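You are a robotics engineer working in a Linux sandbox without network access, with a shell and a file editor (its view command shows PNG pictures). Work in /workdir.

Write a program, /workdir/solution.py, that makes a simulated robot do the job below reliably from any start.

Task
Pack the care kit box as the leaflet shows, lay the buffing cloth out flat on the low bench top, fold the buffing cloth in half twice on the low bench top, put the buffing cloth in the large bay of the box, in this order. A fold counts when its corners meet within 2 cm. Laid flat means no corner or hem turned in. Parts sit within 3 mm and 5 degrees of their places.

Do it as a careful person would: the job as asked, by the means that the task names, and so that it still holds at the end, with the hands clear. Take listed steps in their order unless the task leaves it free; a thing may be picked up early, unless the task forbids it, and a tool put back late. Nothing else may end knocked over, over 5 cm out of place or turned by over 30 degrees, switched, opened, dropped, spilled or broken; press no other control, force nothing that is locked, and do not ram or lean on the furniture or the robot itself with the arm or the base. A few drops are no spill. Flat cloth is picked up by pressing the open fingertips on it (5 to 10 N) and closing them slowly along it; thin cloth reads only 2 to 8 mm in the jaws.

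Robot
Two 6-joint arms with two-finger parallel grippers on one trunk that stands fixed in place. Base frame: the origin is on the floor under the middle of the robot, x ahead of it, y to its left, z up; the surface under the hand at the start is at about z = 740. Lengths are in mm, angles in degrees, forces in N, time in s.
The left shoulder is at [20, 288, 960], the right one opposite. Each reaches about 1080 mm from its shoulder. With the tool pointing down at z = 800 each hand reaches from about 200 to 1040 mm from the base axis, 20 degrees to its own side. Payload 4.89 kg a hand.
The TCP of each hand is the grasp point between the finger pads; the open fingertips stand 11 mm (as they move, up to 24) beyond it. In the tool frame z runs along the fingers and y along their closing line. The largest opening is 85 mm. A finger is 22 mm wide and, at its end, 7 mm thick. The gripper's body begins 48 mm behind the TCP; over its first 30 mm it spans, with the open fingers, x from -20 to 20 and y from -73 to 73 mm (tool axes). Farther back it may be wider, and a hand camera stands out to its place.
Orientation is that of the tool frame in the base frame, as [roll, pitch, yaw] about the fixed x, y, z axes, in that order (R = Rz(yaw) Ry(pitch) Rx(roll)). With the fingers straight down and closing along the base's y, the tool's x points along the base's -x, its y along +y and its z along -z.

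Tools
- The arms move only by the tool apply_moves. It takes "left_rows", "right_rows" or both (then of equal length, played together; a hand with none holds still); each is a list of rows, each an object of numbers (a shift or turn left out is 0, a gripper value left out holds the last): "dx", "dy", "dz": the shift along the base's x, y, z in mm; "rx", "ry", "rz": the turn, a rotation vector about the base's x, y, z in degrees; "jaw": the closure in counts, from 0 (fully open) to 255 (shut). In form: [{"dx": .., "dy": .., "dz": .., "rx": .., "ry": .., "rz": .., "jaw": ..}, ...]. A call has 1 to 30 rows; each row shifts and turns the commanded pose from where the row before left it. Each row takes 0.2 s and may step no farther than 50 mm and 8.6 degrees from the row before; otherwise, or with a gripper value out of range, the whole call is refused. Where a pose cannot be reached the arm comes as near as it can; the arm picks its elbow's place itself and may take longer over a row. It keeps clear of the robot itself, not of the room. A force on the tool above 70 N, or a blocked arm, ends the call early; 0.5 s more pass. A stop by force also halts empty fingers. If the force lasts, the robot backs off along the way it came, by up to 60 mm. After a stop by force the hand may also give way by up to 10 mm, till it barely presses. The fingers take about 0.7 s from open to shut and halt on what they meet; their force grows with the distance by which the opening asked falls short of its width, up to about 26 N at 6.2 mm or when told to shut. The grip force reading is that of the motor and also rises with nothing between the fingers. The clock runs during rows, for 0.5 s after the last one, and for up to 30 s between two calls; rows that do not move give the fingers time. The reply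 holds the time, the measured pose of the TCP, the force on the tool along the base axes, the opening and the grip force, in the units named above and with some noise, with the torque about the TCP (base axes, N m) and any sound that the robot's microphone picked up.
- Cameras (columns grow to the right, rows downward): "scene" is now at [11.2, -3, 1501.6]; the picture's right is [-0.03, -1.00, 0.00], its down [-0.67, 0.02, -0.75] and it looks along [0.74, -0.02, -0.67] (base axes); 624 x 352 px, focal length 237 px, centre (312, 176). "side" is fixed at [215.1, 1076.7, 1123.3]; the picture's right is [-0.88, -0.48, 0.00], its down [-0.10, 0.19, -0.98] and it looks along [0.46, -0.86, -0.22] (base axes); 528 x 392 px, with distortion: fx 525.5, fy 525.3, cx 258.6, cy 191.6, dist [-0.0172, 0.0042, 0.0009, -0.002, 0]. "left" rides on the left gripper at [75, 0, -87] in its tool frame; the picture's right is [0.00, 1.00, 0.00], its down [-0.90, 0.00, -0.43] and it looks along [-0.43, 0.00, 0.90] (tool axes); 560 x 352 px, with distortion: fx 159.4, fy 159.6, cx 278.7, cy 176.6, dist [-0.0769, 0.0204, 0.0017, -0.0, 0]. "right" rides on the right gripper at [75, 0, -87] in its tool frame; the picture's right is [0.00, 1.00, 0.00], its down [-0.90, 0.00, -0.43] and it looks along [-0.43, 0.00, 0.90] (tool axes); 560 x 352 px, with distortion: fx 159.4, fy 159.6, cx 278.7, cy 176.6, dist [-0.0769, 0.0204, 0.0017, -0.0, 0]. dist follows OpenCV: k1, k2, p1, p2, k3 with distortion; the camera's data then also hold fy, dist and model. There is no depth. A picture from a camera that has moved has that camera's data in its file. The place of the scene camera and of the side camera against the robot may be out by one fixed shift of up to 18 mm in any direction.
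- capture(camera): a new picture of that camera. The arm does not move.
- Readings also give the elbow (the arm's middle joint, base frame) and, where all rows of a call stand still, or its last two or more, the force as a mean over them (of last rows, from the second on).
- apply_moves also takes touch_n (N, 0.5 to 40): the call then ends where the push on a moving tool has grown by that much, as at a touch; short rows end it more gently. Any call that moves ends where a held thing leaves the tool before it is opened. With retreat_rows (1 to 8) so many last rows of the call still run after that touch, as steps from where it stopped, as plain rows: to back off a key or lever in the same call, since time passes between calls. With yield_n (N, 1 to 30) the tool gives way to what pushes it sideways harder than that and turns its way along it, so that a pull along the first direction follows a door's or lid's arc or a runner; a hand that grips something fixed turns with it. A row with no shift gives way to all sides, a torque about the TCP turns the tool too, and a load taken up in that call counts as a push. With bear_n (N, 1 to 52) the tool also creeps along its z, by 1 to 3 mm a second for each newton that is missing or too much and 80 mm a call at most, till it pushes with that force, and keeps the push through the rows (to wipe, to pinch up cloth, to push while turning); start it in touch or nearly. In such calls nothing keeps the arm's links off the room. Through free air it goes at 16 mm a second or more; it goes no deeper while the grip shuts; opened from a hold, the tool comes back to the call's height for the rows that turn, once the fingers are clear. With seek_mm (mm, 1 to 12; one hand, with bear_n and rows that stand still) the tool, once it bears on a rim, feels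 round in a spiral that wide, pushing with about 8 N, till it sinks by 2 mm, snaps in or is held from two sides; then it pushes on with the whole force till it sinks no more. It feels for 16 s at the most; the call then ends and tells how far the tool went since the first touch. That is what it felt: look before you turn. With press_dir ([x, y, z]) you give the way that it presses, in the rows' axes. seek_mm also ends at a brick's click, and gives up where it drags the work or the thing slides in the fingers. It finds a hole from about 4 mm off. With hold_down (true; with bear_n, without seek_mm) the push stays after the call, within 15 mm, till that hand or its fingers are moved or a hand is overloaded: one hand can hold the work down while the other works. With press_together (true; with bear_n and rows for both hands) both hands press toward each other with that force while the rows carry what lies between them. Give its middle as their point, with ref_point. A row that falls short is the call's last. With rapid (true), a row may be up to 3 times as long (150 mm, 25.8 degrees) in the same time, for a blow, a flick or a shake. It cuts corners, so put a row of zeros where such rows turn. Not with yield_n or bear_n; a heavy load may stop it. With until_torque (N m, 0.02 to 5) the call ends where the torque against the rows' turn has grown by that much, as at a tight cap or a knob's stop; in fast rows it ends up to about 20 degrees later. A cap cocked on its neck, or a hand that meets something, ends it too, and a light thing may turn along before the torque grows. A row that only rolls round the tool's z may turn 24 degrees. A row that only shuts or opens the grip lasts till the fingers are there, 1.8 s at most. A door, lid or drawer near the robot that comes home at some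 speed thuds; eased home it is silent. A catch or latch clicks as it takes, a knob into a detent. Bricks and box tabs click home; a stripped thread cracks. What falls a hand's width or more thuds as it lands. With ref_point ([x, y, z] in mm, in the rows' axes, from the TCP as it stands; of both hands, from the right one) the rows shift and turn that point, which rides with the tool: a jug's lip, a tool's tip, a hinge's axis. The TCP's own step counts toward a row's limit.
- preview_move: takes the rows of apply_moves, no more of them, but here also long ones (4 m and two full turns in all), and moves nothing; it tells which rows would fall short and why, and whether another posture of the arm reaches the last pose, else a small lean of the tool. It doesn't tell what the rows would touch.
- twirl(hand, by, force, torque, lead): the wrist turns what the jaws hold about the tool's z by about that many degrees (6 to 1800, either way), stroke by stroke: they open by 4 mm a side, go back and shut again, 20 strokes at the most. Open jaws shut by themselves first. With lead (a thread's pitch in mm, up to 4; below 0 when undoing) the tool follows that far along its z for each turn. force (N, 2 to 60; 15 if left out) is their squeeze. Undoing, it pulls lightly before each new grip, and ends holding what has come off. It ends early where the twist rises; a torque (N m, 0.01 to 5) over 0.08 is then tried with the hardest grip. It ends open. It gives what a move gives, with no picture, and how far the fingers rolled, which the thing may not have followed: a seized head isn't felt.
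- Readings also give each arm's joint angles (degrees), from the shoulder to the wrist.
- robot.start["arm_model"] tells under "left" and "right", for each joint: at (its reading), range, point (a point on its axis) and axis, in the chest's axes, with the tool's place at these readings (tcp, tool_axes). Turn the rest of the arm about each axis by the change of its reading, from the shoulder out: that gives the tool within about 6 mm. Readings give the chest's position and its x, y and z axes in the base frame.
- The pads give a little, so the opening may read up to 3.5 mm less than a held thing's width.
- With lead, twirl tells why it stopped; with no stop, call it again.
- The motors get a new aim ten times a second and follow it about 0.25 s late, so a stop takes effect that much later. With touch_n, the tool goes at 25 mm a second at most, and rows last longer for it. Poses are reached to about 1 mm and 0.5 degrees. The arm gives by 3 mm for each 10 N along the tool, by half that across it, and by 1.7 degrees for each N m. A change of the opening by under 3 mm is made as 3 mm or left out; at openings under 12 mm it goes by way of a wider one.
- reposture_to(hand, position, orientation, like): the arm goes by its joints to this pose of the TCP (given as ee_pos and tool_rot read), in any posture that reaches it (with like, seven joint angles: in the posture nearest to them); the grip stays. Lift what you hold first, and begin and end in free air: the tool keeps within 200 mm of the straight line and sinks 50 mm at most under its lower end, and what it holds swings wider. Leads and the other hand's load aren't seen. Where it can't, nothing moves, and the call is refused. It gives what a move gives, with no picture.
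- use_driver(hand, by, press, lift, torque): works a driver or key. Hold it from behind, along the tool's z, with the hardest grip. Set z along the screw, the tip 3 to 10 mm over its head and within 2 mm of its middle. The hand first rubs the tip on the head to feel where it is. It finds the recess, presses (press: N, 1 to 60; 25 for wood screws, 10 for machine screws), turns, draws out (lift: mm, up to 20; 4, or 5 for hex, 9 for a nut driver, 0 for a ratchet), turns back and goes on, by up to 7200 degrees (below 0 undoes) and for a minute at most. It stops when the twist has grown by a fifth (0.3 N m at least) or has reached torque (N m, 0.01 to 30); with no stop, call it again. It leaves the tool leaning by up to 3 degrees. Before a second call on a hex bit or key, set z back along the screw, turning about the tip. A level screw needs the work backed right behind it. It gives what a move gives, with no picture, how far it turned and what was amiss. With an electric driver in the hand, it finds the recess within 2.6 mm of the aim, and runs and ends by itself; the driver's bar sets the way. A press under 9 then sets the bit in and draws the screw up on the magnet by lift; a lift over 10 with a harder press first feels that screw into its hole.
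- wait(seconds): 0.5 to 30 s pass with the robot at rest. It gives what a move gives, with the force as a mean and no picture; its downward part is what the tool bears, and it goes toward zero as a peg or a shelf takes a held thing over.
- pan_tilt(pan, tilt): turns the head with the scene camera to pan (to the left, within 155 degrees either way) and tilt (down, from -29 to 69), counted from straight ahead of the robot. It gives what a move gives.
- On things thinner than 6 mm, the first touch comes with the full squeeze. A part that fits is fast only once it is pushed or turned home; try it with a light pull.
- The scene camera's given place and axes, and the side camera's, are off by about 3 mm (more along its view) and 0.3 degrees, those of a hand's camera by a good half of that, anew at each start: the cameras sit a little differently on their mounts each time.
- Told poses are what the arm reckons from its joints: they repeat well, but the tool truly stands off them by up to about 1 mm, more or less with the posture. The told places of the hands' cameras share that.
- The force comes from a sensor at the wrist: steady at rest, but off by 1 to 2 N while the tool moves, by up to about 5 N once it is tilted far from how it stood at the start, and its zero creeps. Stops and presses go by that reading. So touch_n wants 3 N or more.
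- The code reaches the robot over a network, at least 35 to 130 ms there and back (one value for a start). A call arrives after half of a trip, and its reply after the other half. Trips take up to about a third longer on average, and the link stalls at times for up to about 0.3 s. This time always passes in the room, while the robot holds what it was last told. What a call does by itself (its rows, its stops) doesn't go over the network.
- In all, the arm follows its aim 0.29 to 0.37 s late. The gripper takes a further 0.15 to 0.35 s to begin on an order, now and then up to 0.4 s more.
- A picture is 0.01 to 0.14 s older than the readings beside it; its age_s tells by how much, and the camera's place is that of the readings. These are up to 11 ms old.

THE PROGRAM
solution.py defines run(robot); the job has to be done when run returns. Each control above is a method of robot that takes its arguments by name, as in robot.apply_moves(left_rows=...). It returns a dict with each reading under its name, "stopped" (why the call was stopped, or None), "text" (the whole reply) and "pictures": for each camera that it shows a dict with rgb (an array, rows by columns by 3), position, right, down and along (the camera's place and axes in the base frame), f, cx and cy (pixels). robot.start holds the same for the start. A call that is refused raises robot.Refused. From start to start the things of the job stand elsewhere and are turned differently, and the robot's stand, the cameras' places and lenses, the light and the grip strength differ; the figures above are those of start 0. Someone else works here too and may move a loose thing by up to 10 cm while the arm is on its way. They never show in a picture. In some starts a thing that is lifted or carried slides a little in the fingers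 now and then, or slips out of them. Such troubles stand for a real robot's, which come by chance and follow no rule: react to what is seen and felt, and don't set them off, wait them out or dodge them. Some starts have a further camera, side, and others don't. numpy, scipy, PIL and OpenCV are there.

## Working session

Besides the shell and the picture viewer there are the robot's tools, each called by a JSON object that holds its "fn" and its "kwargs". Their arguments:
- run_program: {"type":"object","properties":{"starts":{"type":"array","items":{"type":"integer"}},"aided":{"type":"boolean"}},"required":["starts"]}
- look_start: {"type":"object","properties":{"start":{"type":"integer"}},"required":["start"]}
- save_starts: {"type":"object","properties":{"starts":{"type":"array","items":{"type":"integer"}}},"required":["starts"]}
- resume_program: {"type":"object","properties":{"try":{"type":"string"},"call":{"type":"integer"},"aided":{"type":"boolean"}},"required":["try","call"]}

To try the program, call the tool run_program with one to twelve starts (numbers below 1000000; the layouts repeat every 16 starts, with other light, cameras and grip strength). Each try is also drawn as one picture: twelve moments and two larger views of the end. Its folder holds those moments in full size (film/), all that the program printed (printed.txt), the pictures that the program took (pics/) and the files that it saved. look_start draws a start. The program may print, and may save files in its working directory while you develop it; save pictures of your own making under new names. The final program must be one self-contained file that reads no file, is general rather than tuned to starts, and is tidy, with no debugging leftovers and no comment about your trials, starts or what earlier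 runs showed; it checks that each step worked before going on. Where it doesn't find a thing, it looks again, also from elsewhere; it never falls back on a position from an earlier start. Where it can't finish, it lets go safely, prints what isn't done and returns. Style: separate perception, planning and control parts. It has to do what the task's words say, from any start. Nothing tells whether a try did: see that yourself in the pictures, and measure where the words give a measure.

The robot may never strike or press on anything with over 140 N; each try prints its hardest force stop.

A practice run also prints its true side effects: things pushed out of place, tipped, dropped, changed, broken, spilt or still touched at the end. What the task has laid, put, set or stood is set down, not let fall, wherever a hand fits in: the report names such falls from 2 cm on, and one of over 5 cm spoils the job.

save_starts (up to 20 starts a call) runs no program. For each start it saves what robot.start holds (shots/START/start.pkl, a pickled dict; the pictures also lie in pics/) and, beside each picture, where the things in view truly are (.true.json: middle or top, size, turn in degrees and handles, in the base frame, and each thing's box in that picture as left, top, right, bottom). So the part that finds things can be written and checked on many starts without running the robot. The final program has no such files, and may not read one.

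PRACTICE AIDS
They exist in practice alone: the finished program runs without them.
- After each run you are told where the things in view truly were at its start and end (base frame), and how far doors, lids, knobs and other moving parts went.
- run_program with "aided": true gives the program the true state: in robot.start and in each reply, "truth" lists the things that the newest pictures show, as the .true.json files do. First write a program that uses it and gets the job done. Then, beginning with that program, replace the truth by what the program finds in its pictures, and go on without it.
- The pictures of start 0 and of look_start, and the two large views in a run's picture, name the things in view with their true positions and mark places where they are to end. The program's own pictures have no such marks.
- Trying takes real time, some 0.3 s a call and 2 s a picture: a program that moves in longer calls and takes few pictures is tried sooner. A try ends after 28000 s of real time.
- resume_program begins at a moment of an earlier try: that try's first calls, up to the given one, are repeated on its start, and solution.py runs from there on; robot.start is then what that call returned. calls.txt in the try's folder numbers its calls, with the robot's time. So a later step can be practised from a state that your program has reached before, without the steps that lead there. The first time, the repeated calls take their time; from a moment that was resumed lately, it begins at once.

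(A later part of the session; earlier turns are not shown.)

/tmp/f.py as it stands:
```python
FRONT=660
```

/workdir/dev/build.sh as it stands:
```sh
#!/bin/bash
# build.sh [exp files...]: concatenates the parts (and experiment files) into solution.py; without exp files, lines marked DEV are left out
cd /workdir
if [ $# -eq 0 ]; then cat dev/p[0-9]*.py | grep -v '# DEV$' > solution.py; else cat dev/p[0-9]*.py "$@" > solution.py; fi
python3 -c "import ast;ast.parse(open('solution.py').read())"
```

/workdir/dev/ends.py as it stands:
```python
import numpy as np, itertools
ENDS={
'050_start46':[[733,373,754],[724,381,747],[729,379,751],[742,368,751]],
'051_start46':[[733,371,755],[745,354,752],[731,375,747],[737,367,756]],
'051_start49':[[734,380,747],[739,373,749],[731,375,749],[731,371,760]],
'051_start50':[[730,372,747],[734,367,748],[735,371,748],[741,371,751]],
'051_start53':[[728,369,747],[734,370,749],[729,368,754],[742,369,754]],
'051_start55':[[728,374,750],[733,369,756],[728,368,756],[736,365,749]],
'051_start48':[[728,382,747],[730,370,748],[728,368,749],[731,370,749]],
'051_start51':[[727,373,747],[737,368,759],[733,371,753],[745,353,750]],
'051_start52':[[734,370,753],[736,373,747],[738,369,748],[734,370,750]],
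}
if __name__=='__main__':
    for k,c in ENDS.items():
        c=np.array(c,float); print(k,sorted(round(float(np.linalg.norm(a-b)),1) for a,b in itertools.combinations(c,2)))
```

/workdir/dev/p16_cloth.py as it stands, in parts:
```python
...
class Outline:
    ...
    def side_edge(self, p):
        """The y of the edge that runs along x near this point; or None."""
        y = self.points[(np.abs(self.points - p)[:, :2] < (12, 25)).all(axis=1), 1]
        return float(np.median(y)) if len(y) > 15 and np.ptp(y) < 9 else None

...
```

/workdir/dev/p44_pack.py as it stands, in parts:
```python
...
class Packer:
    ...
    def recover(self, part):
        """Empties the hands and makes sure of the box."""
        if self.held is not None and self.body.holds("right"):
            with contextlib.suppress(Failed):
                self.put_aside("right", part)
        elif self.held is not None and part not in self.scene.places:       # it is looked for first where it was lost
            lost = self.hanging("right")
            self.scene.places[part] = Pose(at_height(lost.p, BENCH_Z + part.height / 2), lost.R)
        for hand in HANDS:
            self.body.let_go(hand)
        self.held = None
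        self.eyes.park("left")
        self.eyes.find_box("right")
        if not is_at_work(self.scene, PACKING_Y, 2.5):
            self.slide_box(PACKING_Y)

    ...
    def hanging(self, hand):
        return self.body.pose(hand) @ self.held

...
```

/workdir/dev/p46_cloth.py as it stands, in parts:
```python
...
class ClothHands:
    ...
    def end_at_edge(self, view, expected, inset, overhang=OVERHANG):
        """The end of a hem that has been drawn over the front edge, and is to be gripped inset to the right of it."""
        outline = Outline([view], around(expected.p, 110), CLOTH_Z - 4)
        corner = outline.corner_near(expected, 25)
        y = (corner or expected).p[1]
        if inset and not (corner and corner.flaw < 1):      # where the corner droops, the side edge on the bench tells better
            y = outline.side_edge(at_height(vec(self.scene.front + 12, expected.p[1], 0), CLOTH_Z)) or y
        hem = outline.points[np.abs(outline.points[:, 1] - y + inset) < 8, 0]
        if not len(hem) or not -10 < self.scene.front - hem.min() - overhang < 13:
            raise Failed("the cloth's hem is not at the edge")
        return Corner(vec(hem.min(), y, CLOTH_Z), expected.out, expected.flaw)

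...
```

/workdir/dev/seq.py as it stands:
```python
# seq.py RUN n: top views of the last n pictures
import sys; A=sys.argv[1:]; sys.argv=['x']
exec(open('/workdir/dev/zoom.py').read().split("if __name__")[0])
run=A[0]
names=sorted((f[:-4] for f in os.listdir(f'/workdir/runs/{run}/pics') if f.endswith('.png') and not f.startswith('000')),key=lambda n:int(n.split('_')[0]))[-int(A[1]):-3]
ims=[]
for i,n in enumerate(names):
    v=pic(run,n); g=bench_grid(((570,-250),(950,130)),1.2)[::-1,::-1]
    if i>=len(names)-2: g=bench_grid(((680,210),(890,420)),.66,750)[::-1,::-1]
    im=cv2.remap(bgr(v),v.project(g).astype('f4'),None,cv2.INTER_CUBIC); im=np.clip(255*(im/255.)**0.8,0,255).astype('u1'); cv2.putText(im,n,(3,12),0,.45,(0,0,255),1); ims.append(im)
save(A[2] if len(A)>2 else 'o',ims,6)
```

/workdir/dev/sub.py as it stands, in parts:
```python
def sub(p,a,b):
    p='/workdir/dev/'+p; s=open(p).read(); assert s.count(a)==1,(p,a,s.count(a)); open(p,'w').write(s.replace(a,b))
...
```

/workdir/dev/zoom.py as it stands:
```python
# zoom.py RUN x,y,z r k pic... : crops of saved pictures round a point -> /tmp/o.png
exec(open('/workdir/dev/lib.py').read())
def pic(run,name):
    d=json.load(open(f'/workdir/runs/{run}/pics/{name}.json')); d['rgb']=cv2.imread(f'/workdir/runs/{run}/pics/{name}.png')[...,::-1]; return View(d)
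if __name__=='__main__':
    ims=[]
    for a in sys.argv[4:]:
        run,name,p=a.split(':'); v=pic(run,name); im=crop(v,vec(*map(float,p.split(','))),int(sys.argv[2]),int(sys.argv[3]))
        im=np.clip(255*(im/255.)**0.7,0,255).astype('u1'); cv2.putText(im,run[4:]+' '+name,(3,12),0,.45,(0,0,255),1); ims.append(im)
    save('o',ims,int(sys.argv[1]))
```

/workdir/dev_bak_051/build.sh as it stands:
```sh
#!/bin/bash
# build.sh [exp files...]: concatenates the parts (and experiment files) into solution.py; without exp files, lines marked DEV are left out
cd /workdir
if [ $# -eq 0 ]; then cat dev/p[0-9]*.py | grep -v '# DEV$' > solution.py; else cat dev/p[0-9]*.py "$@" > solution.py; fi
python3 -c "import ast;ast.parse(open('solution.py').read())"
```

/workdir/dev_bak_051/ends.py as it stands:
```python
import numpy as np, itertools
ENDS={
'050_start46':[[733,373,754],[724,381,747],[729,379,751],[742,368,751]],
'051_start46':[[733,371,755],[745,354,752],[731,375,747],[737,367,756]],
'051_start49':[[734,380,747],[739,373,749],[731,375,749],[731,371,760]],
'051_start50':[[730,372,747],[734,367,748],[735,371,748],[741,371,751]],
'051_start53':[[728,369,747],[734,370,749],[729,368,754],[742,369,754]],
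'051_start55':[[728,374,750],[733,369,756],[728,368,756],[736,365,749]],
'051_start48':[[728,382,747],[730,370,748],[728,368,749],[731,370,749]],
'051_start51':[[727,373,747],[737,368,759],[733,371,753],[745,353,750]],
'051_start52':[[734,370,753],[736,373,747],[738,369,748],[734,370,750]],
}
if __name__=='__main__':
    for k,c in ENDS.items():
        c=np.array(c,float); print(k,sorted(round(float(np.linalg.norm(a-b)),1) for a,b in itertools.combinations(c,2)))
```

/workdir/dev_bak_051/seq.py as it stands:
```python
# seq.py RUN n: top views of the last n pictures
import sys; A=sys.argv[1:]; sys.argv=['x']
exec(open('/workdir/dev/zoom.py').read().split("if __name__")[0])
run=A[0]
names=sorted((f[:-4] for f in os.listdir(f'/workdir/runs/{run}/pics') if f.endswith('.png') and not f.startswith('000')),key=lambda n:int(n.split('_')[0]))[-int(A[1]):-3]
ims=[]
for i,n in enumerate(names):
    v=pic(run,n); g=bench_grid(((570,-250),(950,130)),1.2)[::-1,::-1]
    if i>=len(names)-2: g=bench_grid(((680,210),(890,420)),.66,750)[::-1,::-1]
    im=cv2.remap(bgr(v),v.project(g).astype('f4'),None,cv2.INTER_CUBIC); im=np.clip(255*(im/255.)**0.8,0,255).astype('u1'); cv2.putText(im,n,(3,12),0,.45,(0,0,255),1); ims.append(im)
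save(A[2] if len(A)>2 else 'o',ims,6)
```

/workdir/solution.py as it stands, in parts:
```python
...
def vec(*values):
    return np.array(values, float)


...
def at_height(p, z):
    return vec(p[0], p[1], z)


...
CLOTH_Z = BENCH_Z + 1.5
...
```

```bash
cd /workdir; cat dev/p40_ctl.py; cat runs/051_start49/printed.txt; cat runs/051_start51/printed.txt
```

```text
# ======================================================================================
# Control: moving the arms
# ======================================================================================
ROW_KEYS = ("dx", "dy", "dz", "rx", "ry", "rz")


def jaw_counts(opening):
    return int(round(np.clip((85 - opening) * 2.95, 0, 255))) if opening > 0 else 255


class Body:
    """The robot's two arms."""
    ROW_MM, ROW_DEG, ROWS_PER_CALL = 45.0, 8.0, 29

    def __init__(self, robot):
        self.robot = robot
        self.reading = robot.start
        self.arms = {hand: Kinematics(robot.start, hand) for hand in HANDS}
        self.aims = {hand: self.pose(hand) for hand in HANDS}       # the commanded poses, which the rows add to

    def pose(self, hand):
        angles = self.reading[hand + "_tool_rot"]
        return Pose(vec(*self.reading[hand + "_ee_pos"]), Rotation.from_euler("xyz", angles, degrees=True).as_matrix())

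    def joints(self, hand):
        return np.array(self.reading[hand + "_joint angles"], float)[Kinematics.ACTIVE]

    def opening(self, hand):
        return self.reading[hand + "_opening"]

    def squeeze(self, hand):
        return self.reading[hand + "_finger_force"]

    def holds(self, hand):
        return self.squeeze(hand) > 3 and self.opening(hand) > 0.7

    def send(self, rows, **options):
        """Plays rows ({hand: list}); returns why they stopped early, or None."""
        try:
            self.reading = self.robot.apply_moves(**{hand + "_rows": r for hand, r in rows.items()}, **options)
        except self.robot.Refused as refusal:
            raise Failed(f"a move was refused: {refusal}") from refusal
        for hand in rows:
            aim, now = self.aims[hand], self.pose(hand)
            for row in rows[hand]:
                change = vec(*(row.get(key, 0) for key in ROW_KEYS))
                aim = Pose(aim.p + change[:3], turn(change[3:]) @ aim.R)
            on_track = norm(now.p - aim.p) < 1.3 and norm(turn_of(now.R @ aim.R.T)) < 0.6
            self.aims[hand] = aim if on_track and not self.reading["stopped"] else now
        return self.reading["stopped"]

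    def _leg(self, hand, start, first, goal):
        """The poses between two as a function of the share done, turning the way the wrist can; and the turn's size."""
        arm = self.arms[hand]
        last = arm.solve(goal)
        if first is None or last is None or abs(last[5] - first[5]) < 100:
            return (lambda share: start.toward(goal, share)), norm(turn_of(goal.R @ start.R.T)), last
        before, after = (turn_of(pose.R @ arm.forward(joints)[0].R.T) for pose, joints in ((start, first), (goal, last)))

        def between(share):
            R = turn(before + share * (after - before)) @ arm.forward(first + share * (last - first))[0].R
            return Pose(start.p + share * (goal.p - start.p), R)
        marks = [between(share).R for share in np.linspace(0, 1, 13)]
        return between, 12 * max(norm(turn_of(b @ a.T)) for a, b in zip(marks, marks[1:])), last

    def rows(self, paths, step):
        """Rows that take each hand through its poses ({hand: list}, of equal length), together."""
        rows = {hand: [] for hand in paths}
        now = {hand: self.aims[hand] for hand in paths}
        joints = {hand: self.joints(hand) for hand in paths}
        for goals in zip(*paths.values()):
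            legs, count = {}, 1
            for hand, goal in zip(paths, goals):
                legs[hand], angle, joints[hand] = self._leg(hand, now[hand], joints[hand], goal)
                count = max(count, math.ceil(norm(goal.p - now[hand].p) / step), math.ceil(angle / self.ROW_DEG))
            for hand in paths:
                for share in np.arange(1, count + 1) / count:
                    pose = legs[hand](share)
                    change = np.r_[pose.p - now[hand].p, turn_of(pose.R @ now[hand].R.T)]
                    rows[hand].append(dict(zip(ROW_KEYS, map(float, change))))
                    now[hand] = pose
        return rows

    def follow(self, paths, step=ROW_MM, jaw=None, **options):
        """Moves the hands through their poses; returns why they stopped early, or None."""
        rows = self.rows(paths, step)
        for hand in rows:
            if jaw is not None:
                rows[hand][0]["jaw"] = jaw_counts(jaw)
            rows[hand].append({})
        for first in range(0, len(next(iter(rows.values()))), self.ROWS_PER_CALL):
            stopped = self.send({hand: r[first:first + self.ROWS_PER_CALL] for hand, r in rows.items()}, **options)
            if stopped:
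                return stopped
        return None

    def go(self, paths, **options):
        """Like follow, in free air: the hands have to arrive."""
        stopped = self.follow(paths, **options)
        if stopped:
            raise Failed(stopped.split(";")[0])
        for hand, path in paths.items():
            if not self.is_at(hand, path[-1]):
                self.follow({hand: path[-1:]})
            if not self.is_at(hand, path[-1]):
                raise Failed(f"the {hand} hand did not get to its place")

    def move(self, hand, *poses, **options):
        self.go({hand: list(poses)}, **options)

    def is_at(self, hand, goal):
        now = self.pose(hand)
        return norm(now.p - goal.p) < 6 and norm(turn_of(goal.R @ now.R.T)) < 3

    def plumb(self, hand, distance):
        """The pose straight under the commanded one."""
        return self.aims[hand].raised(-distance)

    def nudge(self, hand, goal):
        """Moves by the small difference to a pose, whatever gap there is between the commanded and the measured one."""
        aim, now = self.aims[hand], self.pose(hand)
        self.move(hand, Pose(aim.p + goal.p - now.p, goal.R @ now.R.T @ aim.R))

    def touch(self, hand, goal, force=4.0, step=ROW_MM):
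        """Moves toward a pose; tells whether the hand met something on the way."""
        return bool(self.follow({hand: [goal]}, step=step, touch_n=force))

    def set_jaw(self, hand, opening):
        self.send({hand: [{"jaw": jaw_counts(opening)}, {}]})
        return self.opening(hand)

    def let_go(self, hand):
        """Lowers whatever the hand holds till it rests, opens the fingers and draws back."""
        now = self.pose(hand)
        if self.holds(hand):
            self.touch(hand, Pose(at_height(now.p, BENCH_Z), now.R), 4)
        self.set_jaw(hand, min(self.opening(hand) + 12, 85))
        if self.pose(hand).p[2] < CLEAR_Z:
            self.follow({hand: way_in(self.pose(hand), CLEAR_Z)[1::-1]})
Trying the tin again: stopped in row 8 (right hand): the held thing left the tool.
Trying the tin again: the tin wasn't found.
Trying the tin again: the tin wasn't found.
Trying the tin again: the tin wasn't found.
Trying the tin again: the tin wasn't found.
The box is packed, and the folded cloth lies in its large bay.
Trying the tin again: stopped in row 9 (right hand): the held thing left the tool.
The box is packed, and the folded cloth lies in its large bay.
```

```bash
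cd /workdir; grep -n "def viewpoint" -A22 dev/p32_plan.py; cat > /tmp/ed.py <<'EOF'
from sub import *
sub('p44_pack.py','''        elif self.held is not None and part not in self.scene.places:       # it is looked for first where it was lost
            lost = self.hanging("right")
''','''        elif self.held is not None and self.hanging("right").p[0] > self.scene.front:       # look first where it was lost
            lost = self.hanging("right")
''')
sub('p46_cloth.py','''outline.side_edge(at_height(vec(self.scene.front + 12, expected.p[1], 0), CLOTH_Z)) or y''','''outline.side_edge(vec(self.scene.front + 12, expected.p[1], CLOTH_Z)) or y''')
EOF
cd dev; python3 - < /tmp/ed.py; cd ..; for F in 610 660; do echo FRONT=$F > /tmp/f.py; dev/build.sh /tmp/f.py dev/m1.py; timeout 280 python3 dev/mock.py 0 2>&1 | tail -25; done; dev/build.sh; awk 'length>136' solution.py; grep -n "DEV" solution.py; diff solution.py runs/051_start46/solution.py
```

```text
13:def viewpoint(arm, now, eye, target, yaws=range(-180, 180, 30)):
14-    """A reachable tool pose that puts the hand's camera near eye, with target in the clear part of its picture."""
15-    outward, options = unit(at_height(eye - arm.base, 0)), []
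16-    for drawn_in, lean, yaw in itertools.product((0, 25, 50, 90, 140), (0, 10, 20, 30), yaws):
17-        R, place = tool_down(eye, yaw, lean * outward).R, eye - drawn_in * outward
18-        p = place - R @ CAMERA
19-        p[2] = max(p[2], CLEAR_Z - 10 + 55 * abs(R[2, 1]))
20-        x, y, z = (target - p) @ R - CAMERA
21-        ahead, aside = math.degrees(math.atan2(-x, z)), math.degrees(math.atan2(y, z))
22-        cost = drawn_in / 15 + lean / 10 + ((ahead - 3) / 14) ** 2 + (aside / 45) ** 2
23-        options.append((cost + norm(turn_of(R @ now.R.T)) / 70 + abs(yaw) / 200, Pose(p, R)))
24-    for _, pose in sorted(options, key=lambda option: option[0]):
25-        if arm.reaches(pose):
26-            return pose
27-    raise Failed("a place can't be looked at")
28-
29-
30-@dataclass(eq=False)
31-class Hold:
32-    """A way to hold a part."""
33-    tool: Pose          # in the part's frame
34-    width: float
35-    cost: float
turn -110 131
short 136
NEAR call 144 hands -0 bottle 145 cork 191 [623.  16. 830.] [ 623. -126.  830.]
shorter 154
NEAR call 162 hands -0 bottle 145 cork 191 [623.  16. 830.] [ 623. -126.  830.]
fold 172
UNREACHABLE call 173 left [910.  33. 900.] [ 0.14 -0.   -0.99]
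f2 189
stow 206
NEAR call 225 hands 621 bottle 70 cork 15 [747. 321. 804.] [ 470. -540.  980.]
NEAR call 227 hands 619 bottle 66 cork 11 [745. 318. 804.] [ 470. -540.  980.]
stow 228
NEAR call 247 hands 621 bottle 70 cork 15 [747. 321. 804.] [ 470. -540.  980.]
NEAR call 249 hands 619 bottle 66 cork 11 [745. 318. 804.] [ 470. -540.  980.]
smooth 45 250
smooth 135 255
smooth 225 261
smooth 315 268
hem (-200, -184, -168, -150) 274
hem (58, 74, 90) 279
hem (-200, -184, 74, 90) 285
fetch 292
drop 305
drop 314
mock ok: calls 322 time 866
short 136
NEAR call 144 hands -0 bottle 145 cork 191 [673.  16. 830.] [ 673. -126.  830.]
shorter 154
UNREACHABLE call 156 right [ 961. -165.  900.] [ 0.14 -0.   -0.99]
NEAR call 162 hands -0 bottle 145 cork 191 [673.  16. 830.] [ 673. -126.  830.]
fold 172
f2 190
stow 207
UNREACHABLE call 209 right [ 917. -123.  900.] [-0.   0.1 -1. ]
NEAR call 226 hands 621 bottle 70 cork 15 [797. 321. 804.] [ 470. -540.  980.]
NEAR call 228 hands 619 bottle 66 cork 11 [795. 318. 804.] [ 470. -540.  980.]
stow 229
NEAR call 248 hands 621 bottle 70 cork 15 [797. 321. 804.] [ 470. -540.  980.]
NEAR call 250 hands 619 bottle 66 cork 11 [795. 318. 804.] [ 470. -540.  980.]
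smooth 45 251
smooth 135 256
smooth 225 262
smooth 315 269
hem (-200, -184, -168, -150) 274
hem (58, 74, 90) 279
hem (-200, -184, 74, 90) 285
fetch 292
drop 305
drop 314
mock ok: calls 322 time 868
808,812d807
<     def side_edge(self, p):
<         """The y of the edge that runs along x near this point; or None."""
<         y = self.points[(np.abs(self.points - p)[:, :2] < (12, 25)).all(axis=1), 1]
<         return float(np.median(y)) if len(y) > 15 and np.ptp(y) < 9 else None
< 
1520,1526c1515,1518
<     """The fingertips' way to pat down a hem's corner and the edges beside it: back from the hem, in from its end, and up.
<     A long hem's corner is brushed outward to its tip, which a pat would turn in where it stands up."""
<     if length > 230:
<         places, tip = [(40, 11), (9, 40)], [(30, 30, 18), (30, 30, 4.5), (28, 28, 4.5), (7, 7, 4.5), (7, 7, 0), (7, 7, 75)]
<     else:
<         places, tip = [(40, 11)], [(8, 8, 18), (8, 8, 0), (8, 8, 75)]
<     return [(22, 22, 42), (21, 21, 0), (21, 21, 18)] + [(*place, z) for place in places for z in (18, 0, 18)] + tip
---
>     """The fingertips' way to pat down a hem's corner and the edges beside it: back from the hem, in from its end, and up."""
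>     places = [(40, 11)] + [(9, 40)] * (length > 230)
>     beside = [(*place, z) for place in places for z in (18, 0, 18)]
>     return [(22, 22, 42), (21, 21, 0), (21, 21, 18), *beside, (8, 8, 18), (8, 8, 0), (8, 8, 75)]
1910,1912d1901
<         elif self.held is not None and self.hanging("right").p[0] > self.scene.front:       # look first where it was lost
<             lost = self.hanging("right")
<             self.scene.places[part] = Pose(at_height(lost.p, BENCH_Z + part.height / 2), lost.R)
2250,2253c2239
<         corner = outline.corner_near(expected, 25)
<         y = (corner or expected).p[1]
<         if inset and not (corner and corner.flaw < 1):      # where the corner droops, the side edge on the bench tells better
<             y = outline.side_edge(vec(self.scene.front + 12, expected.p[1], CLOTH_Z)) or y
---
>         y = (outline.corner_near(expected, 25) or expected).p[1]
```

```bash
cd /workdir; cp solution.py /tmp/sol_new.py; echo FRONT=610 > /tmp/f.py; cat dev_bak_051/p[0-9]*.py /tmp/f.py dev/m1.py > solution.py; timeout 200 python3 dev/mock.py 0 2>&1 | grep -c UNREACH; dev/build.sh; cmp solution.py /tmp/sol_new.py && python3 -m py_compile solution.py && echo clean
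```

```text
1
clean
```

{"fn": "run_program", "kwargs": {"starts": [54,56,57,58,59,60,61,62], "aided": false}}

```text
start 54: the program ran to its end; ended at 1579 s after 751 calls; force stops 0; side effects: none; picture: runs/052_start54/film.png
truly, at the start (base frame, mm): care kit box middle [782.0, 24.0, 756.0], turned 12.0 degrees; box divider middle [669.0, -543.0, 765.0], turned -89.0 degrees; well rack middle [714.0, -568.0, 767.0], turned 90.0 degrees; board oil bottle middle [938.0, -548.0, 794.0], turned -9.0 degrees; beeswax tin middle [814.0, -538.0, 769.0], turned 119.0 degrees; wax applicator middle [874.0, -361.0, 754.0], turned 10.0 degrees; sanding cork middle [937.0, -627.0, 776.0], turned -27.0 degrees; buffing cloth middle [822.0, -204.0, 760.0], its own corners [[710.0, -232.0, 741.0], [809.0, -236.0, 741.0], [927.0, -127.0, 741.0], [797.0, -251.0, 768.0]], 20% lying open; low bench top top [1010.0, -200.0, 740.0], turned -90.0 degrees; large bay of the box top [789.0, -6.0, 746.0], turned 12.0 degrees; care kit job board middle [794.0, -540.0, 750.0], turned -89.0 degrees
truly, at the end (base frame, mm): care kit box middle [771.0, 305.0, 756.0], turned 90.0 degrees; box divider middle [703.0, 304.0, 759.0], turned -90.0 degrees; well rack middle [672.0, 305.0, 764.0], turned 90.0 degrees; board oil bottle middle [673.0, 237.0, 813.0], turned 131.0 degrees; beeswax tin middle [673.0, 287.0, 788.0], turned 28.0 degrees; wax applicator middle [672.0, 334.0, 795.0], turned -56.0 degrees; sanding cork middle [671.0, 377.0, 795.0], turned -44.0 degrees; buffing cloth middle [801.0, 305.0, 750.0], its own corners [[733.0, 368.0, 755.0], [731.0, 367.0, 754.0], [730.0, 376.0, 752.0], [738.0, 370.0, 757.0]], 26% lying open; low bench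 top top [1010.0, -200.0, 740.0], turned -90.0 degrees; large bay of the box top [802.0, 305.0, 746.0], turned 90.0 degrees; care kit job board middle [794.0, -540.0, 750.0], turned -89.0 degrees
Trying the bottle again: stopped in row 5 (right hand): the held thing left the tool.
The cloth does not lie neatly folded, so it is spread again.
Spreading the cloth again: the cloth has bunched up at the hand.
The cloth does not lie neatly folded, so it is spread again.
Spreading the cloth again: the cloth has bunched up at the hand.
The box is packed, and the folded cloth lies in its large bay.

start 56: the program ran to its end; ended at 866 s after 412 calls; force stops 0; side effects: none; picture: runs/052_start56/film.png
truly, at the start (base frame, mm): care kit box middle [872.0, 25.0, 756.0], turned -68.0 degrees; box divider middle [676.0, -416.0, 762.0], turned 102.0 degrees; well rack middle [763.0, -489.0, 767.0], turned -98.0 degrees; board oil bottle middle [878.0, -540.0, 794.0], turned 172.0 degrees; beeswax tin middle [837.0, -649.0, 759.0], turned 172.0 degrees; wax applicator middle [939.0, -519.0, 776.0], turned 46.0 degrees; sanding cork middle [925.0, -614.0, 776.0], turned 93.0 degrees; buffing cloth middle [855.0, -248.0, 759.0], its own corners [[747.0, -271.0, 741.0], [837.0, -258.0, 741.0], [967.0, -172.0, 741.0], [824.0, -279.0, 781.0]], 19% lying open; low bench top top [1010.0, -200.0, 740.0], turned -90.0 degrees; large bay of the box top [844.0, 13.0, 746.0], turned -68.0 degrees
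truly, at the end (base frame, mm): care kit box middle [771.0, 305.0, 756.0], turned 90.0 degrees; box divider middle [703.0, 305.0, 759.0], turned 90.0 degrees; well rack middle [672.0, 304.0, 764.0], turned 90.0 degrees; board oil bottle middle [671.0, 237.0, 813.0], turned 83.0 degrees; beeswax tin middle [672.0, 286.0, 788.0], turned -144.0 degrees; wax applicator middle [672.0, 334.0, 795.0], turned -50.0 degrees; sanding cork middle [671.0, 376.0, 795.0], turned 4.0 degrees; buffing cloth middle [801.0, 310.0, 751.0], its own corners [[728.0, 382.0, 748.0], [741.0, 378.0, 753.0], [735.0, 377.0, 753.0], [733.0, 375.0, 748.0]], 25% lying open; low bench top top [1010.0, -200.0, 740.0], turned -90.0 degrees; large bay of the box top [802.0, 305.0, 746.0], turned 90.0 degrees; care kit job board middle [817.0, -497.0, 750.0], turned -98.0 degrees
truly, parts that move: cnc router emergency stop slides from 0 (shut) to 8 (open) mm: 0 at the start, 0 to 0 on the way, 0 at the end
The box is packed, and the folded cloth lies in its large bay.

start 57: the program ran to its end; ended at 794 s after 405 calls; force stops 0; side effects: none; picture: runs/052_start57/film.png
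truly, at the start (base frame, mm): care kit box middle [859.0, 89.0, 756.0], turned 78.0 degrees; box divider middle [697.0, -520.0, 762.0], turned 94.0 degrees; well rack middle [742.0, -487.0, 767.0], turned -86.0 degrees; board oil bottle middle [847.0, -562.0, 794.0], turned 124.0 degrees; beeswax tin middle [821.0, -384.0, 769.0], turned 179.0 degrees; wax applicator middle [941.0, -464.0, 776.0], turned 96.0 degrees; sanding cork middle [801.0, -493.0, 776.0], turned -146.0 degrees; buffing cloth middle [892.0, -192.0, 759.0], its own corners [[771.0, -202.0, 745.0], [868.0, -191.0, 740.0], [1018.0, -101.0, 741.0], [854.0, -232.0, 778.0]], 21% lying open; low bench top top [1010.0, -150.0, 740.0], turned -90.0 degrees; large bay of the box top [889.0, 82.0, 746.0], turned 78.0 degrees; care kit job board middle [797.0, -484.0, 750.0], turned -86.0 degrees
truly, at the end (base frame, mm): care kit box middle [771.0, 305.0, 756.0], turned 90.0 degrees; box divider middle [703.0, 305.0, 759.0], turned 90.0 degrees; well rack middle [672.0, 305.0, 764.0], turned 90.0 degrees; board oil bottle middle [673.0, 236.0, 813.0], turned 35.0 degrees; beeswax tin middle [672.0, 287.0, 788.0], turned 89.0 degrees; wax applicator middle [672.0, 334.0, 795.0], turned 7.0 degrees; sanding cork middle [672.0, 377.0, 795.0], turned 125.0 degrees; buffing cloth middle [799.0, 314.0, 752.0], its own corners [[724.0, 380.0, 747.0], [729.0, 369.0, 748.0], [727.0, 370.0, 749.0], [732.0, 371.0, 750.0]], 25% lying open; low bench top top [1010.0, -150.0, 740.0], turned -90.0 degrees; large bay of the box top [802.0, 305.0, 746.0], turned 90.0 degrees; care kit job board middle [797.0, -484.0, 750.0], turned -86.0 degrees
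The box is packed, and the folded cloth lies in its large bay.

start 58: the program ran to its end; ended at 1288 s after 631 calls; force stops 0; side effects: none; picture: runs/052_start58/film.png
truly, at the start (base frame, mm): care kit box middle [818.0, 86.0, 756.0], turned 104.0 degrees; box divider middle [665.0, -489.0, 765.0], turned -89.0 degrees; well rack middle [735.0, -489.0, 767.0], turned -89.0 degrees; board oil bottle middle [876.0, -378.0, 794.0], turned 96.0 degrees; beeswax tin middle [936.0, -362.0, 765.0], turned -133.0 degrees; wax applicator middle [859.0, -517.0, 776.0], turned 0.0 degrees; sanding cork middle [991.0, -463.0, 753.0], turned -92.0 degrees; buffing cloth middle [845.0, -198.0, 760.0], its own corners [[735.0, -223.0, 741.0], [832.0, -228.0, 741.0], [947.0, -107.0, 741.0], [826.0, -246.0, 745.0]], 19% lying open; low bench top top [1010.0, -150.0, 740.0], turned -90.0 degrees; large bay of the box top [848.0, 93.0, 746.0], turned 104.0 degrees; care kit job board middle [790.0, -488.0, 750.0], turned -89.0 degrees
truly, at the end (base frame, mm): care kit box middle [771.0, 305.0, 756.0], turned 90.0 degrees; box divider middle [703.0, 305.0, 759.0], turned -90.0 degrees; well rack middle [673.0, 305.0, 764.0], turned 90.0 degrees; board oil bottle middle [674.0, 236.0, 813.0], turned 6.0 degrees; beeswax tin middle [672.0, 287.0, 788.0], turned 136.0 degrees; wax applicator middle [672.0, 334.0, 795.0], turned -89.0 degrees; sanding cork middle [672.0, 377.0, 795.0], turned 135.0 degrees; buffing cloth middle [798.0, 306.0, 751.0], its own corners [[732.0, 368.0, 755.0], [725.0, 375.0, 747.0], [726.0, 370.0, 752.0], [729.0, 367.0, 756.0]], 26% lying open; low bench top top [1010.0, -150.0, 740.0], turned -90.0 degrees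; large bay of the box top [802.0, 306.0, 746.0], turned 90.0 degrees; care kit job board middle [790.0, -488.0, 750.0], turned -89.0 degrees
The cloth does not lie neatly folded, so it is spread again.
Spreading the cloth again: the cloth has bunched up at the hand.
The box is packed, and the folded cloth lies in its large bay.

start 59: the program ran to its end; ended at 2247 s after 1036 calls; force stops 0; side effects: none; picture: runs/052_start59/film.png
truly, at the start (base frame, mm): care kit box middle [786.0, -10.0, 756.0], turned 20.0 degrees; box divider middle [668.0, -475.0, 758.0], turned 86.0 degrees; well rack middle [750.0, -585.0, 767.0], turned -90.0 degrees; board oil bottle middle [863.0, -410.0, 758.0], turned -4.0 degrees; beeswax tin middle [826.0, -594.0, 769.0], turned 78.0 degrees; wax applicator middle [911.0, -411.0, 755.0], turned -169.0 degrees; sanding cork middle [993.0, -537.0, 753.0], turned -100.0 degrees; buffing cloth middle [818.0, -245.0, 757.0], its own corners [[681.0, -264.0, 747.0], [806.0, -286.0, 741.0], [906.0, -170.0, 741.0], [812.0, -205.0, 741.0]], 23% lying open; low bench top top [1010.0, -250.0, 740.0], turned -90.0 degrees; large bay of the box top [797.0, -39.0, 746.0], turned 20.0 degrees; care kit job board middle [805.0, -585.0, 750.0], turned -90.0 degrees
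truly, at the end (base frame, mm): care kit box middle [769.0, 304.0, 756.0], turned 90.0 degrees; box divider middle [701.0, 303.0, 759.0], turned 90.0 degrees; well rack middle [671.0, 303.0, 764.0], turned 90.0 degrees; board oil bottle middle [672.0, 235.0, 813.0], turned -15.0 degrees; beeswax tin middle [672.0, 285.0, 788.0], turned -15.0 degrees; wax applicator middle [671.0, 333.0, 795.0], turned 120.0 degrees; sanding cork middle [671.0, 374.0, 795.0], turned -4.0 degrees; buffing cloth middle [799.0, 307.0, 749.0], its own corners [[734.0, 374.0, 751.0], [731.0, 380.0, 751.0], [730.0, 383.0, 750.0], [746.0, 372.0, 759.0]], 26% lying open; low bench top top [1010.0, -250.0, 740.0], turned -90.0 degrees; large bay of the box top [800.0, 304.0, 746.0], turned 90.0 degrees; care kit job board middle [805.0, -585.0, 750.0], turned -90.0 degrees
Trying the bottle again: the bottle would not go in.
Spreading the cloth again: the cloth's hem is not at the edge.
The cloth does not lie neatly folded, so it is spread again.
Spreading the cloth again: stopped in row 21 (right hand): the held thing left the tool.
The cloth does not lie neatly folded, so it is spread again.
Spreading the cloth again: the cloth has bunched up at the hand.
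Spreading the cloth again: the cloth is not in the fingers.
The box is packed, and the folded cloth lies in its large bay.

start 60: the program ran to its end; ended at 3355 s after 1526 calls; force stops 0; side effects: none; picture: runs/052_start60/film.png
truly, at the start (base frame, mm): care kit box middle [767.0, 103.0, 756.0], turned -172.0 degrees; box divider middle [663.0, -614.0, 762.0], turned 90.0 degrees; well rack middle [734.0, -511.0, 767.0], turned -91.0 degrees; board oil bottle middle [909.0, -418.0, 794.0], turned 87.0 degrees; beeswax tin middle [833.0, -418.0, 769.0], turned -146.0 degrees; wax applicator middle [863.0, -504.0, 776.0], turned -10.0 degrees; sanding cork middle [915.0, -570.0, 776.0], turned 6.0 degrees; buffing cloth middle [845.0, -203.0, 758.0], its own corners [[744.0, -231.0, 741.0], [843.0, -227.0, 741.0], [950.0, -102.0, 745.0], [819.0, -267.0, 741.0]], 24% lying open; low bench top top [1010.0, -200.0, 740.0], turned -90.0 degrees; large bay of the box top [762.0, 134.0, 746.0], turned -172.0 degrees
truly, at the end (base frame, mm): care kit box middle [771.0, 306.0, 756.0], turned 90.0 degrees; box divider middle [703.0, 306.0, 759.0], turned 90.0 degrees; well rack middle [672.0, 306.0, 764.0], turned 90.0 degrees; board oil bottle middle [672.0, 238.0, 813.0], turned 177.0 degrees; beeswax tin middle [673.0, 288.0, 788.0], turned -52.0 degrees; wax applicator middle [673.0, 336.0, 795.0], turned 79.0 degrees; sanding cork middle [672.0, 379.0, 795.0], turned 105.0 degrees; buffing cloth middle [789.0, -44.0, 742.0], its own corners [[934.0, -195.0, 741.0], [648.0, -184.0, 741.0], [651.0, 106.0, 754.0], [941.0, 95.0, 750.0]], 98% lying open; low bench top top [1010.0, -200.0, 740.0], turned -90.0 degrees; large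 bay of the box top [802.0, 306.0, 746.0], turned 90.0 degrees; care kit job board middle [788.0, -512.0, 750.0], turned -92.0 degrees
Trying the rack again: the hand met something at the rack.
Trying the cork again: stopped in row 5 (right hand): the held thing left the tool.
Spreading the cloth again: the hem is not in the fingers.
Spreading the cloth again: stopped in row 8 (left hand): the held thing left the tool.
Spreading the cloth again: stopped in row 5 (right hand): the held thing left the tool.
Spreading the cloth again: the hem is not in the fingers.
Spreading the cloth again: the hem is not in the fingers.
Spreading the cloth again: the hem is not in the fingers.
Spreading the cloth again: stopped in row 29 (right hand): the held thing left the tool.
The cloth does not lie neatly folded, so it is spread again.
Spreading the cloth again: stopped in row 3 (left hand): the held thing left the tool.
Spreading the cloth again: the cloth's hem is not at the edge.
Spreading the cloth again: the cloth's hem is not at the edge.
Spreading the cloth again: stopped in row 3 (right hand): the held thing left the tool.
Taking up the cloth again: the cloth is not laid out flat (stopped in row 3 (right hand): the held thing left the tool).
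Stopped: the cloth would not lie as it should. Not done: laying the cloth out flat and folding it, folding the cloth again, putting the cloth in the box.

start 61: the program ran to its end; ended at 995 s after 510 calls; force stops 0; side effects: none; picture: runs/052_start61/film.png
truly, at the start (base frame, mm): care kit box middle [825.0, 147.0, 756.0], turned 6.0 degrees; box divider middle [671.0, -482.0, 765.0], turned -94.0 degrees; well rack middle [741.0, -488.0, 767.0], turned -94.0 degrees; board oil bottle middle [860.0, -502.0, 794.0], turned 54.0 degrees; beeswax tin middle [822.0, -598.0, 769.0], turned 63.0 degrees; wax applicator middle [1019.0, -467.0, 754.0], turned 85.0 degrees; sanding cork middle [939.0, -582.0, 776.0], turned 91.0 degrees; buffing cloth middle [911.0, -183.0, 758.0], its own corners [[794.0, -202.0, 743.0], [893.0, -187.0, 741.0], [1000.0, -85.0, 741.0], [877.0, -232.0, 770.0]], 20% lying open; low bench top top [1010.0, -150.0, 740.0], turned -90.0 degrees; large bay of the box top [828.0, 117.0, 746.0], turned 6.0 degrees
truly, at the end (base frame, mm): care kit box middle [772.0, 305.0, 756.0], turned 90.0 degrees; box divider middle [704.0, 305.0, 759.0], turned 90.0 degrees; well rack middle [674.0, 304.0, 764.0], turned 90.0 degrees; board oil bottle middle [674.0, 236.0, 813.0], turned -36.0 degrees; beeswax tin middle [674.0, 286.0, 788.0], turned -27.0 degrees; wax applicator middle [673.0, 334.0, 795.0], turned 156.0 degrees; sanding cork middle [674.0, 376.0, 795.0], turned 2.0 degrees; buffing cloth middle [800.0, 305.0, 750.0], its own corners [[736.0, 373.0, 750.0], [731.0, 378.0, 747.0], [731.0, 376.0, 748.0], [736.0, 371.0, 749.0]], 26% lying open; low bench top top [1010.0, -150.0, 740.0], turned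 -90.0 degrees; large bay of the box top [803.0, 305.0, 746.0], turned 90.0 degrees; care kit job board middle [796.0, -492.0, 750.0], turned -94.0 degrees
truly, parts that move: cnc router emergency stop slides from 0 (shut) to 8 (open) mm: 0 at the start, 0 to 0 on the way, 0 at the end
Trying the divider again: the divider would not go in.
Spreading the cloth again: the cloth's hem is not at the edge.
The box is packed, and the folded cloth lies in its large bay.

start 62: the program ran to its end; ended at 1095 s after 557 calls; force stops 0; side effects: none; picture: runs/052_start62/film.png
truly, at the start (base frame, mm): care kit box middle [781.0, 264.0, 756.0], turned 41.0 degrees; box divider middle [961.0, -585.0, 762.0], turned -177.0 degrees; well rack middle [727.0, -445.0, 767.0], turned -83.0 degrees; board oil bottle middle [904.0, -379.0, 794.0], turned 89.0 degrees; beeswax tin middle [636.0, -527.0, 765.0], turned -12.0 degrees; wax applicator middle [912.0, -449.0, 776.0], turned 28.0 degrees; sanding cork middle [803.0, -455.0, 776.0], turned 176.0 degrees; buffing cloth middle [845.0, -153.0, 758.0], its own corners [[744.0, -181.0, 741.0], [843.0, -177.0, 741.0], [950.0, -52.0, 745.0], [819.0, -217.0, 741.0]], 24% lying open; low bench top top [1010.0, -150.0, 740.0], turned -90.0 degrees; large bay of the box top [801.0, 241.0, 746.0], turned 41.0 degrees; care kit job board middle [805.0, -485.0, 750.0], turned -90.0 degrees
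truly, at the end (base frame, mm): care kit box middle [770.0, 305.0, 756.0], turned 90.0 degrees; box divider middle [702.0, 304.0, 759.0], turned 90.0 degrees; well rack middle [672.0, 304.0, 764.0], turned 91.0 degrees; board oil bottle middle [672.0, 236.0, 813.0], turned 0.0 degrees; beeswax tin middle [671.0, 286.0, 788.0], turned -102.0 degrees; wax applicator middle [671.0, 334.0, 795.0], turned -62.0 degrees; sanding cork middle [671.0, 377.0, 795.0], turned 87.0 degrees; buffing cloth middle [796.0, 306.0, 751.0], its own corners [[729.0, 369.0, 752.0], [730.0, 372.0, 750.0], [725.0, 380.0, 747.0], [732.0, 370.0, 753.0]], 26% lying open; low bench top top [1010.0, -150.0, 740.0], turned -90.0 degrees; large bay of the box top [801.0, 305.0, 746.0], turned 90.0 degrees; care kit job board middle [805.0, -485.0, 750.0], turned -90.0 degrees
truly, parts that move: cnc router emergency stop slides from 0 (shut) to 8 (open) mm: 0 at the start, 0 to 0 on the way, 0 at the end
Spreading the cloth again: the hem is not in the fingers.
Spreading the cloth again: the hem is not in the fingers.
The box is packed, and the folded cloth lies in its large bay.
```

```bash
cd /workdir; python3 - <<'EOF'
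import re
s=open('dev/ends.py').read()
add="""'052_start54':[[733,368,755],[731,367,754],[730,376,752],[738,370,757]],
'052_start56':[[728,382,748],[741,378,753],[735,377,753],[733,375,748]],
'052_start57':[[724,380,747],[729,369,748],[727,370,749],[732,371,750]],
'052_start58':[[732,368,755],[725,375,747],[726,370,752],[729,367,756]],
'052_start59':[[734,374,751],[731,380,751],[730,383,750],[746,372,759]],
'052_start61':[[736,373,750],[731,378,747],[731,376,748],[736,371,749]],
'052_start62':[[729,369,752],[730,372,750],[725,380,747],[732,370,753]],
}
if __name__"""
open('dev/ends.py','w').write(s.replace("}\nif __name__",add))
EOF
python3 dev/ends.py; cat dev/ushow.py; wc -l runs/052_start60/calls.txt; ls runs/052_start60/pics | wc -l; head -3 runs/052_start60/calls.txt
```

```text
050_start46 [6.7, 7.8, 10.7, 13.9, 17.0, 22.6]
051_start46 [5.7, 9.2, 13.5, 15.8, 21.0, 25.7]
051_start49 [6.2, 8.2, 8.8, 11.7, 13.7, 16.1]
051_start50 [4.1, 5.2, 6.5, 6.7, 8.6, 11.7]
051_start53 [6.4, 7.1, 7.3, 9.5, 13.0, 15.7]
051_start55 [5.1, 8.5, 8.6, 9.3, 11.0, 12.1]
051_start48 [1.4, 3.0, 3.6, 12.2, 12.5, 14.1]
051_start51 [7.8, 8.7, 16.4, 19.2, 21.8, 27.1]
051_start52 [3.0, 4.6, 4.6, 4.7, 6.5, 7.0]
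052_start54 [2.4, 5.7, 8.2, 9.1, 9.3, 11.2]
052_start56 [5.7, 6.1, 8.6, 9.9, 9.9, 14.5]
052_start57 [2.4, 4.1, 5.2, 10.6, 12.1, 12.4]
052_start58 [3.3, 5.8, 7.0, 7.1, 12.7, 12.7]
052_start59 [3.3, 6.7, 9.9, 14.6, 18.8, 21.4]
052_start61 [2.2, 2.2, 6.2, 7.1, 7.7, 8.8]
052_start62 [3.3, 3.7, 4.1, 9.9, 12.7, 13.6]
# ushow.py RUN from to cols: top views of the saved pictures of a run without logs -> /tmp/o.png
import sys; A=sys.argv[1:]
exec(open('/workdir/dev/zoom.py').read().split("if __name__")[0])
run=A[0]; ims=[]
calls=[l.split() for l in open(f'/workdir/runs/{run}/calls.txt')]; caps=[c for c in calls if c[-1]=='capture']
names=sorted((f[:-4] for f in os.listdir(f'/workdir/runs/{run}/pics') if f.endswith('.png') and not f.startswith('000')),key=lambda n:int(n.split('_')[0]))
last=-9
for n,c in zip(names,caps):
    t=float(c[1])
    if not float(A[1])<=t<=float(A[2]): continue
    v=pic(run,n)
    if len(A)>4 and (v.camera.p[2]<990 or t-last<6): continue
    last=t
    g=bench_grid(((540,-380),(1080,420)),2.6)[::-1,::-1]; px=v.project(g)
    im=cv2.remap(bgr(v),px.astype('f4'),None,cv2.INTER_LINEAR); cv2.putText(im,'%s c%s t%.0f z%.0f'%(n,c[0],t,v.camera.p[2]),(3,12),0,.42,(0,0,255),1); ims.append(im)
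save('o',ims,int(A[3])); print(len(names),len(caps),len(ims))
1526 runs/052_start60/calls.txt
586
1 1.9 s apply_moves
2 4.4 s apply_moves
3 4.5 s capture
```

View /workdir/runs/052_start60/film.png

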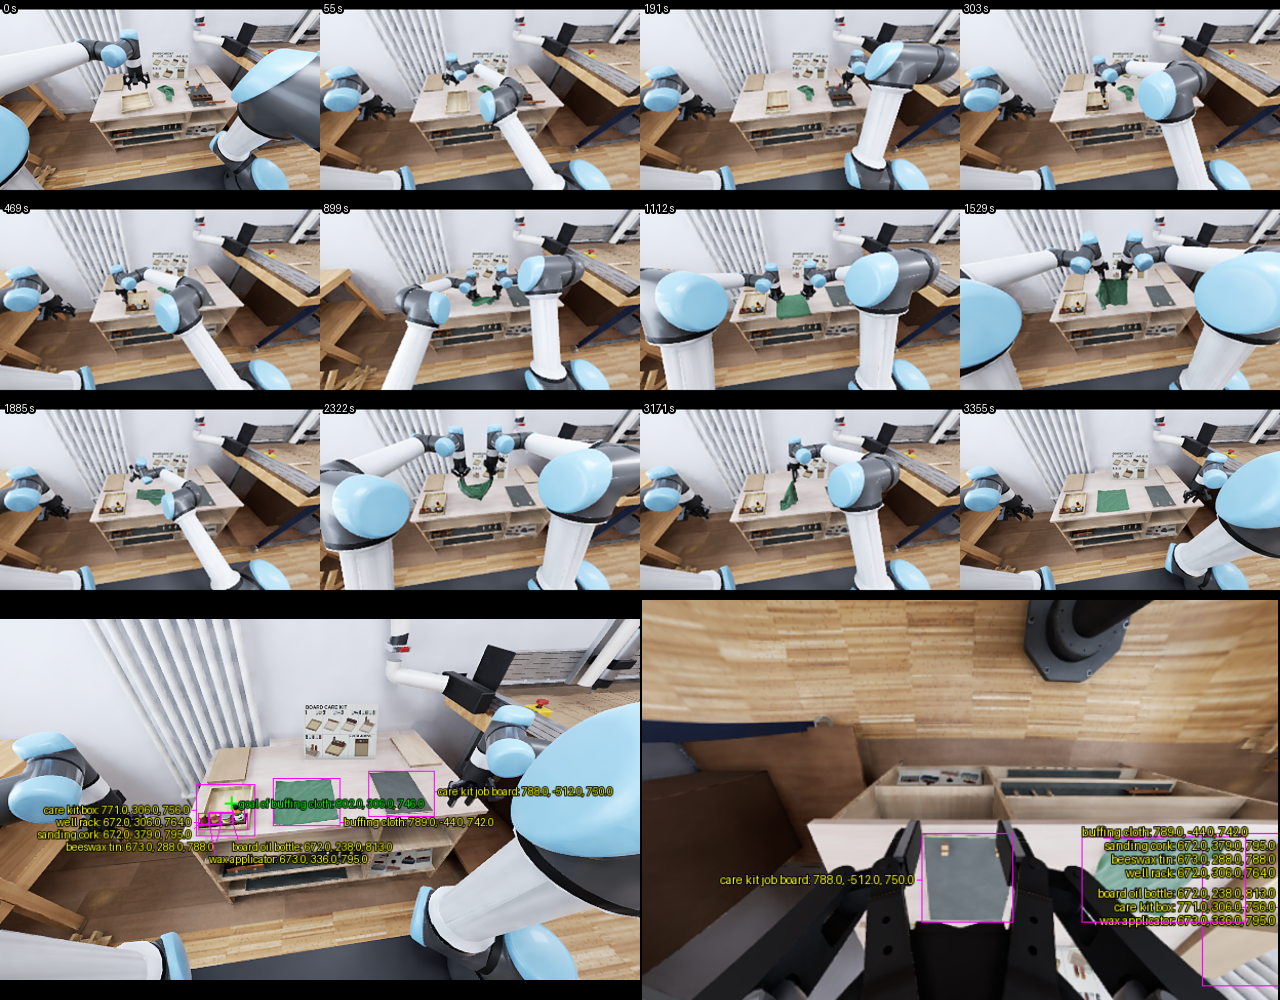

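```bash
cd /workdir; timeout 100 python3 dev/ushow.py 052_start60 480 3400 11 high; cp /tmp/o.png /tmp/o60.png; timeout 60 python3 dev/seq.py 052_start59 27 o; cp /tmp/o.png /tmp/o59.png
```

```text
289 289 71
```

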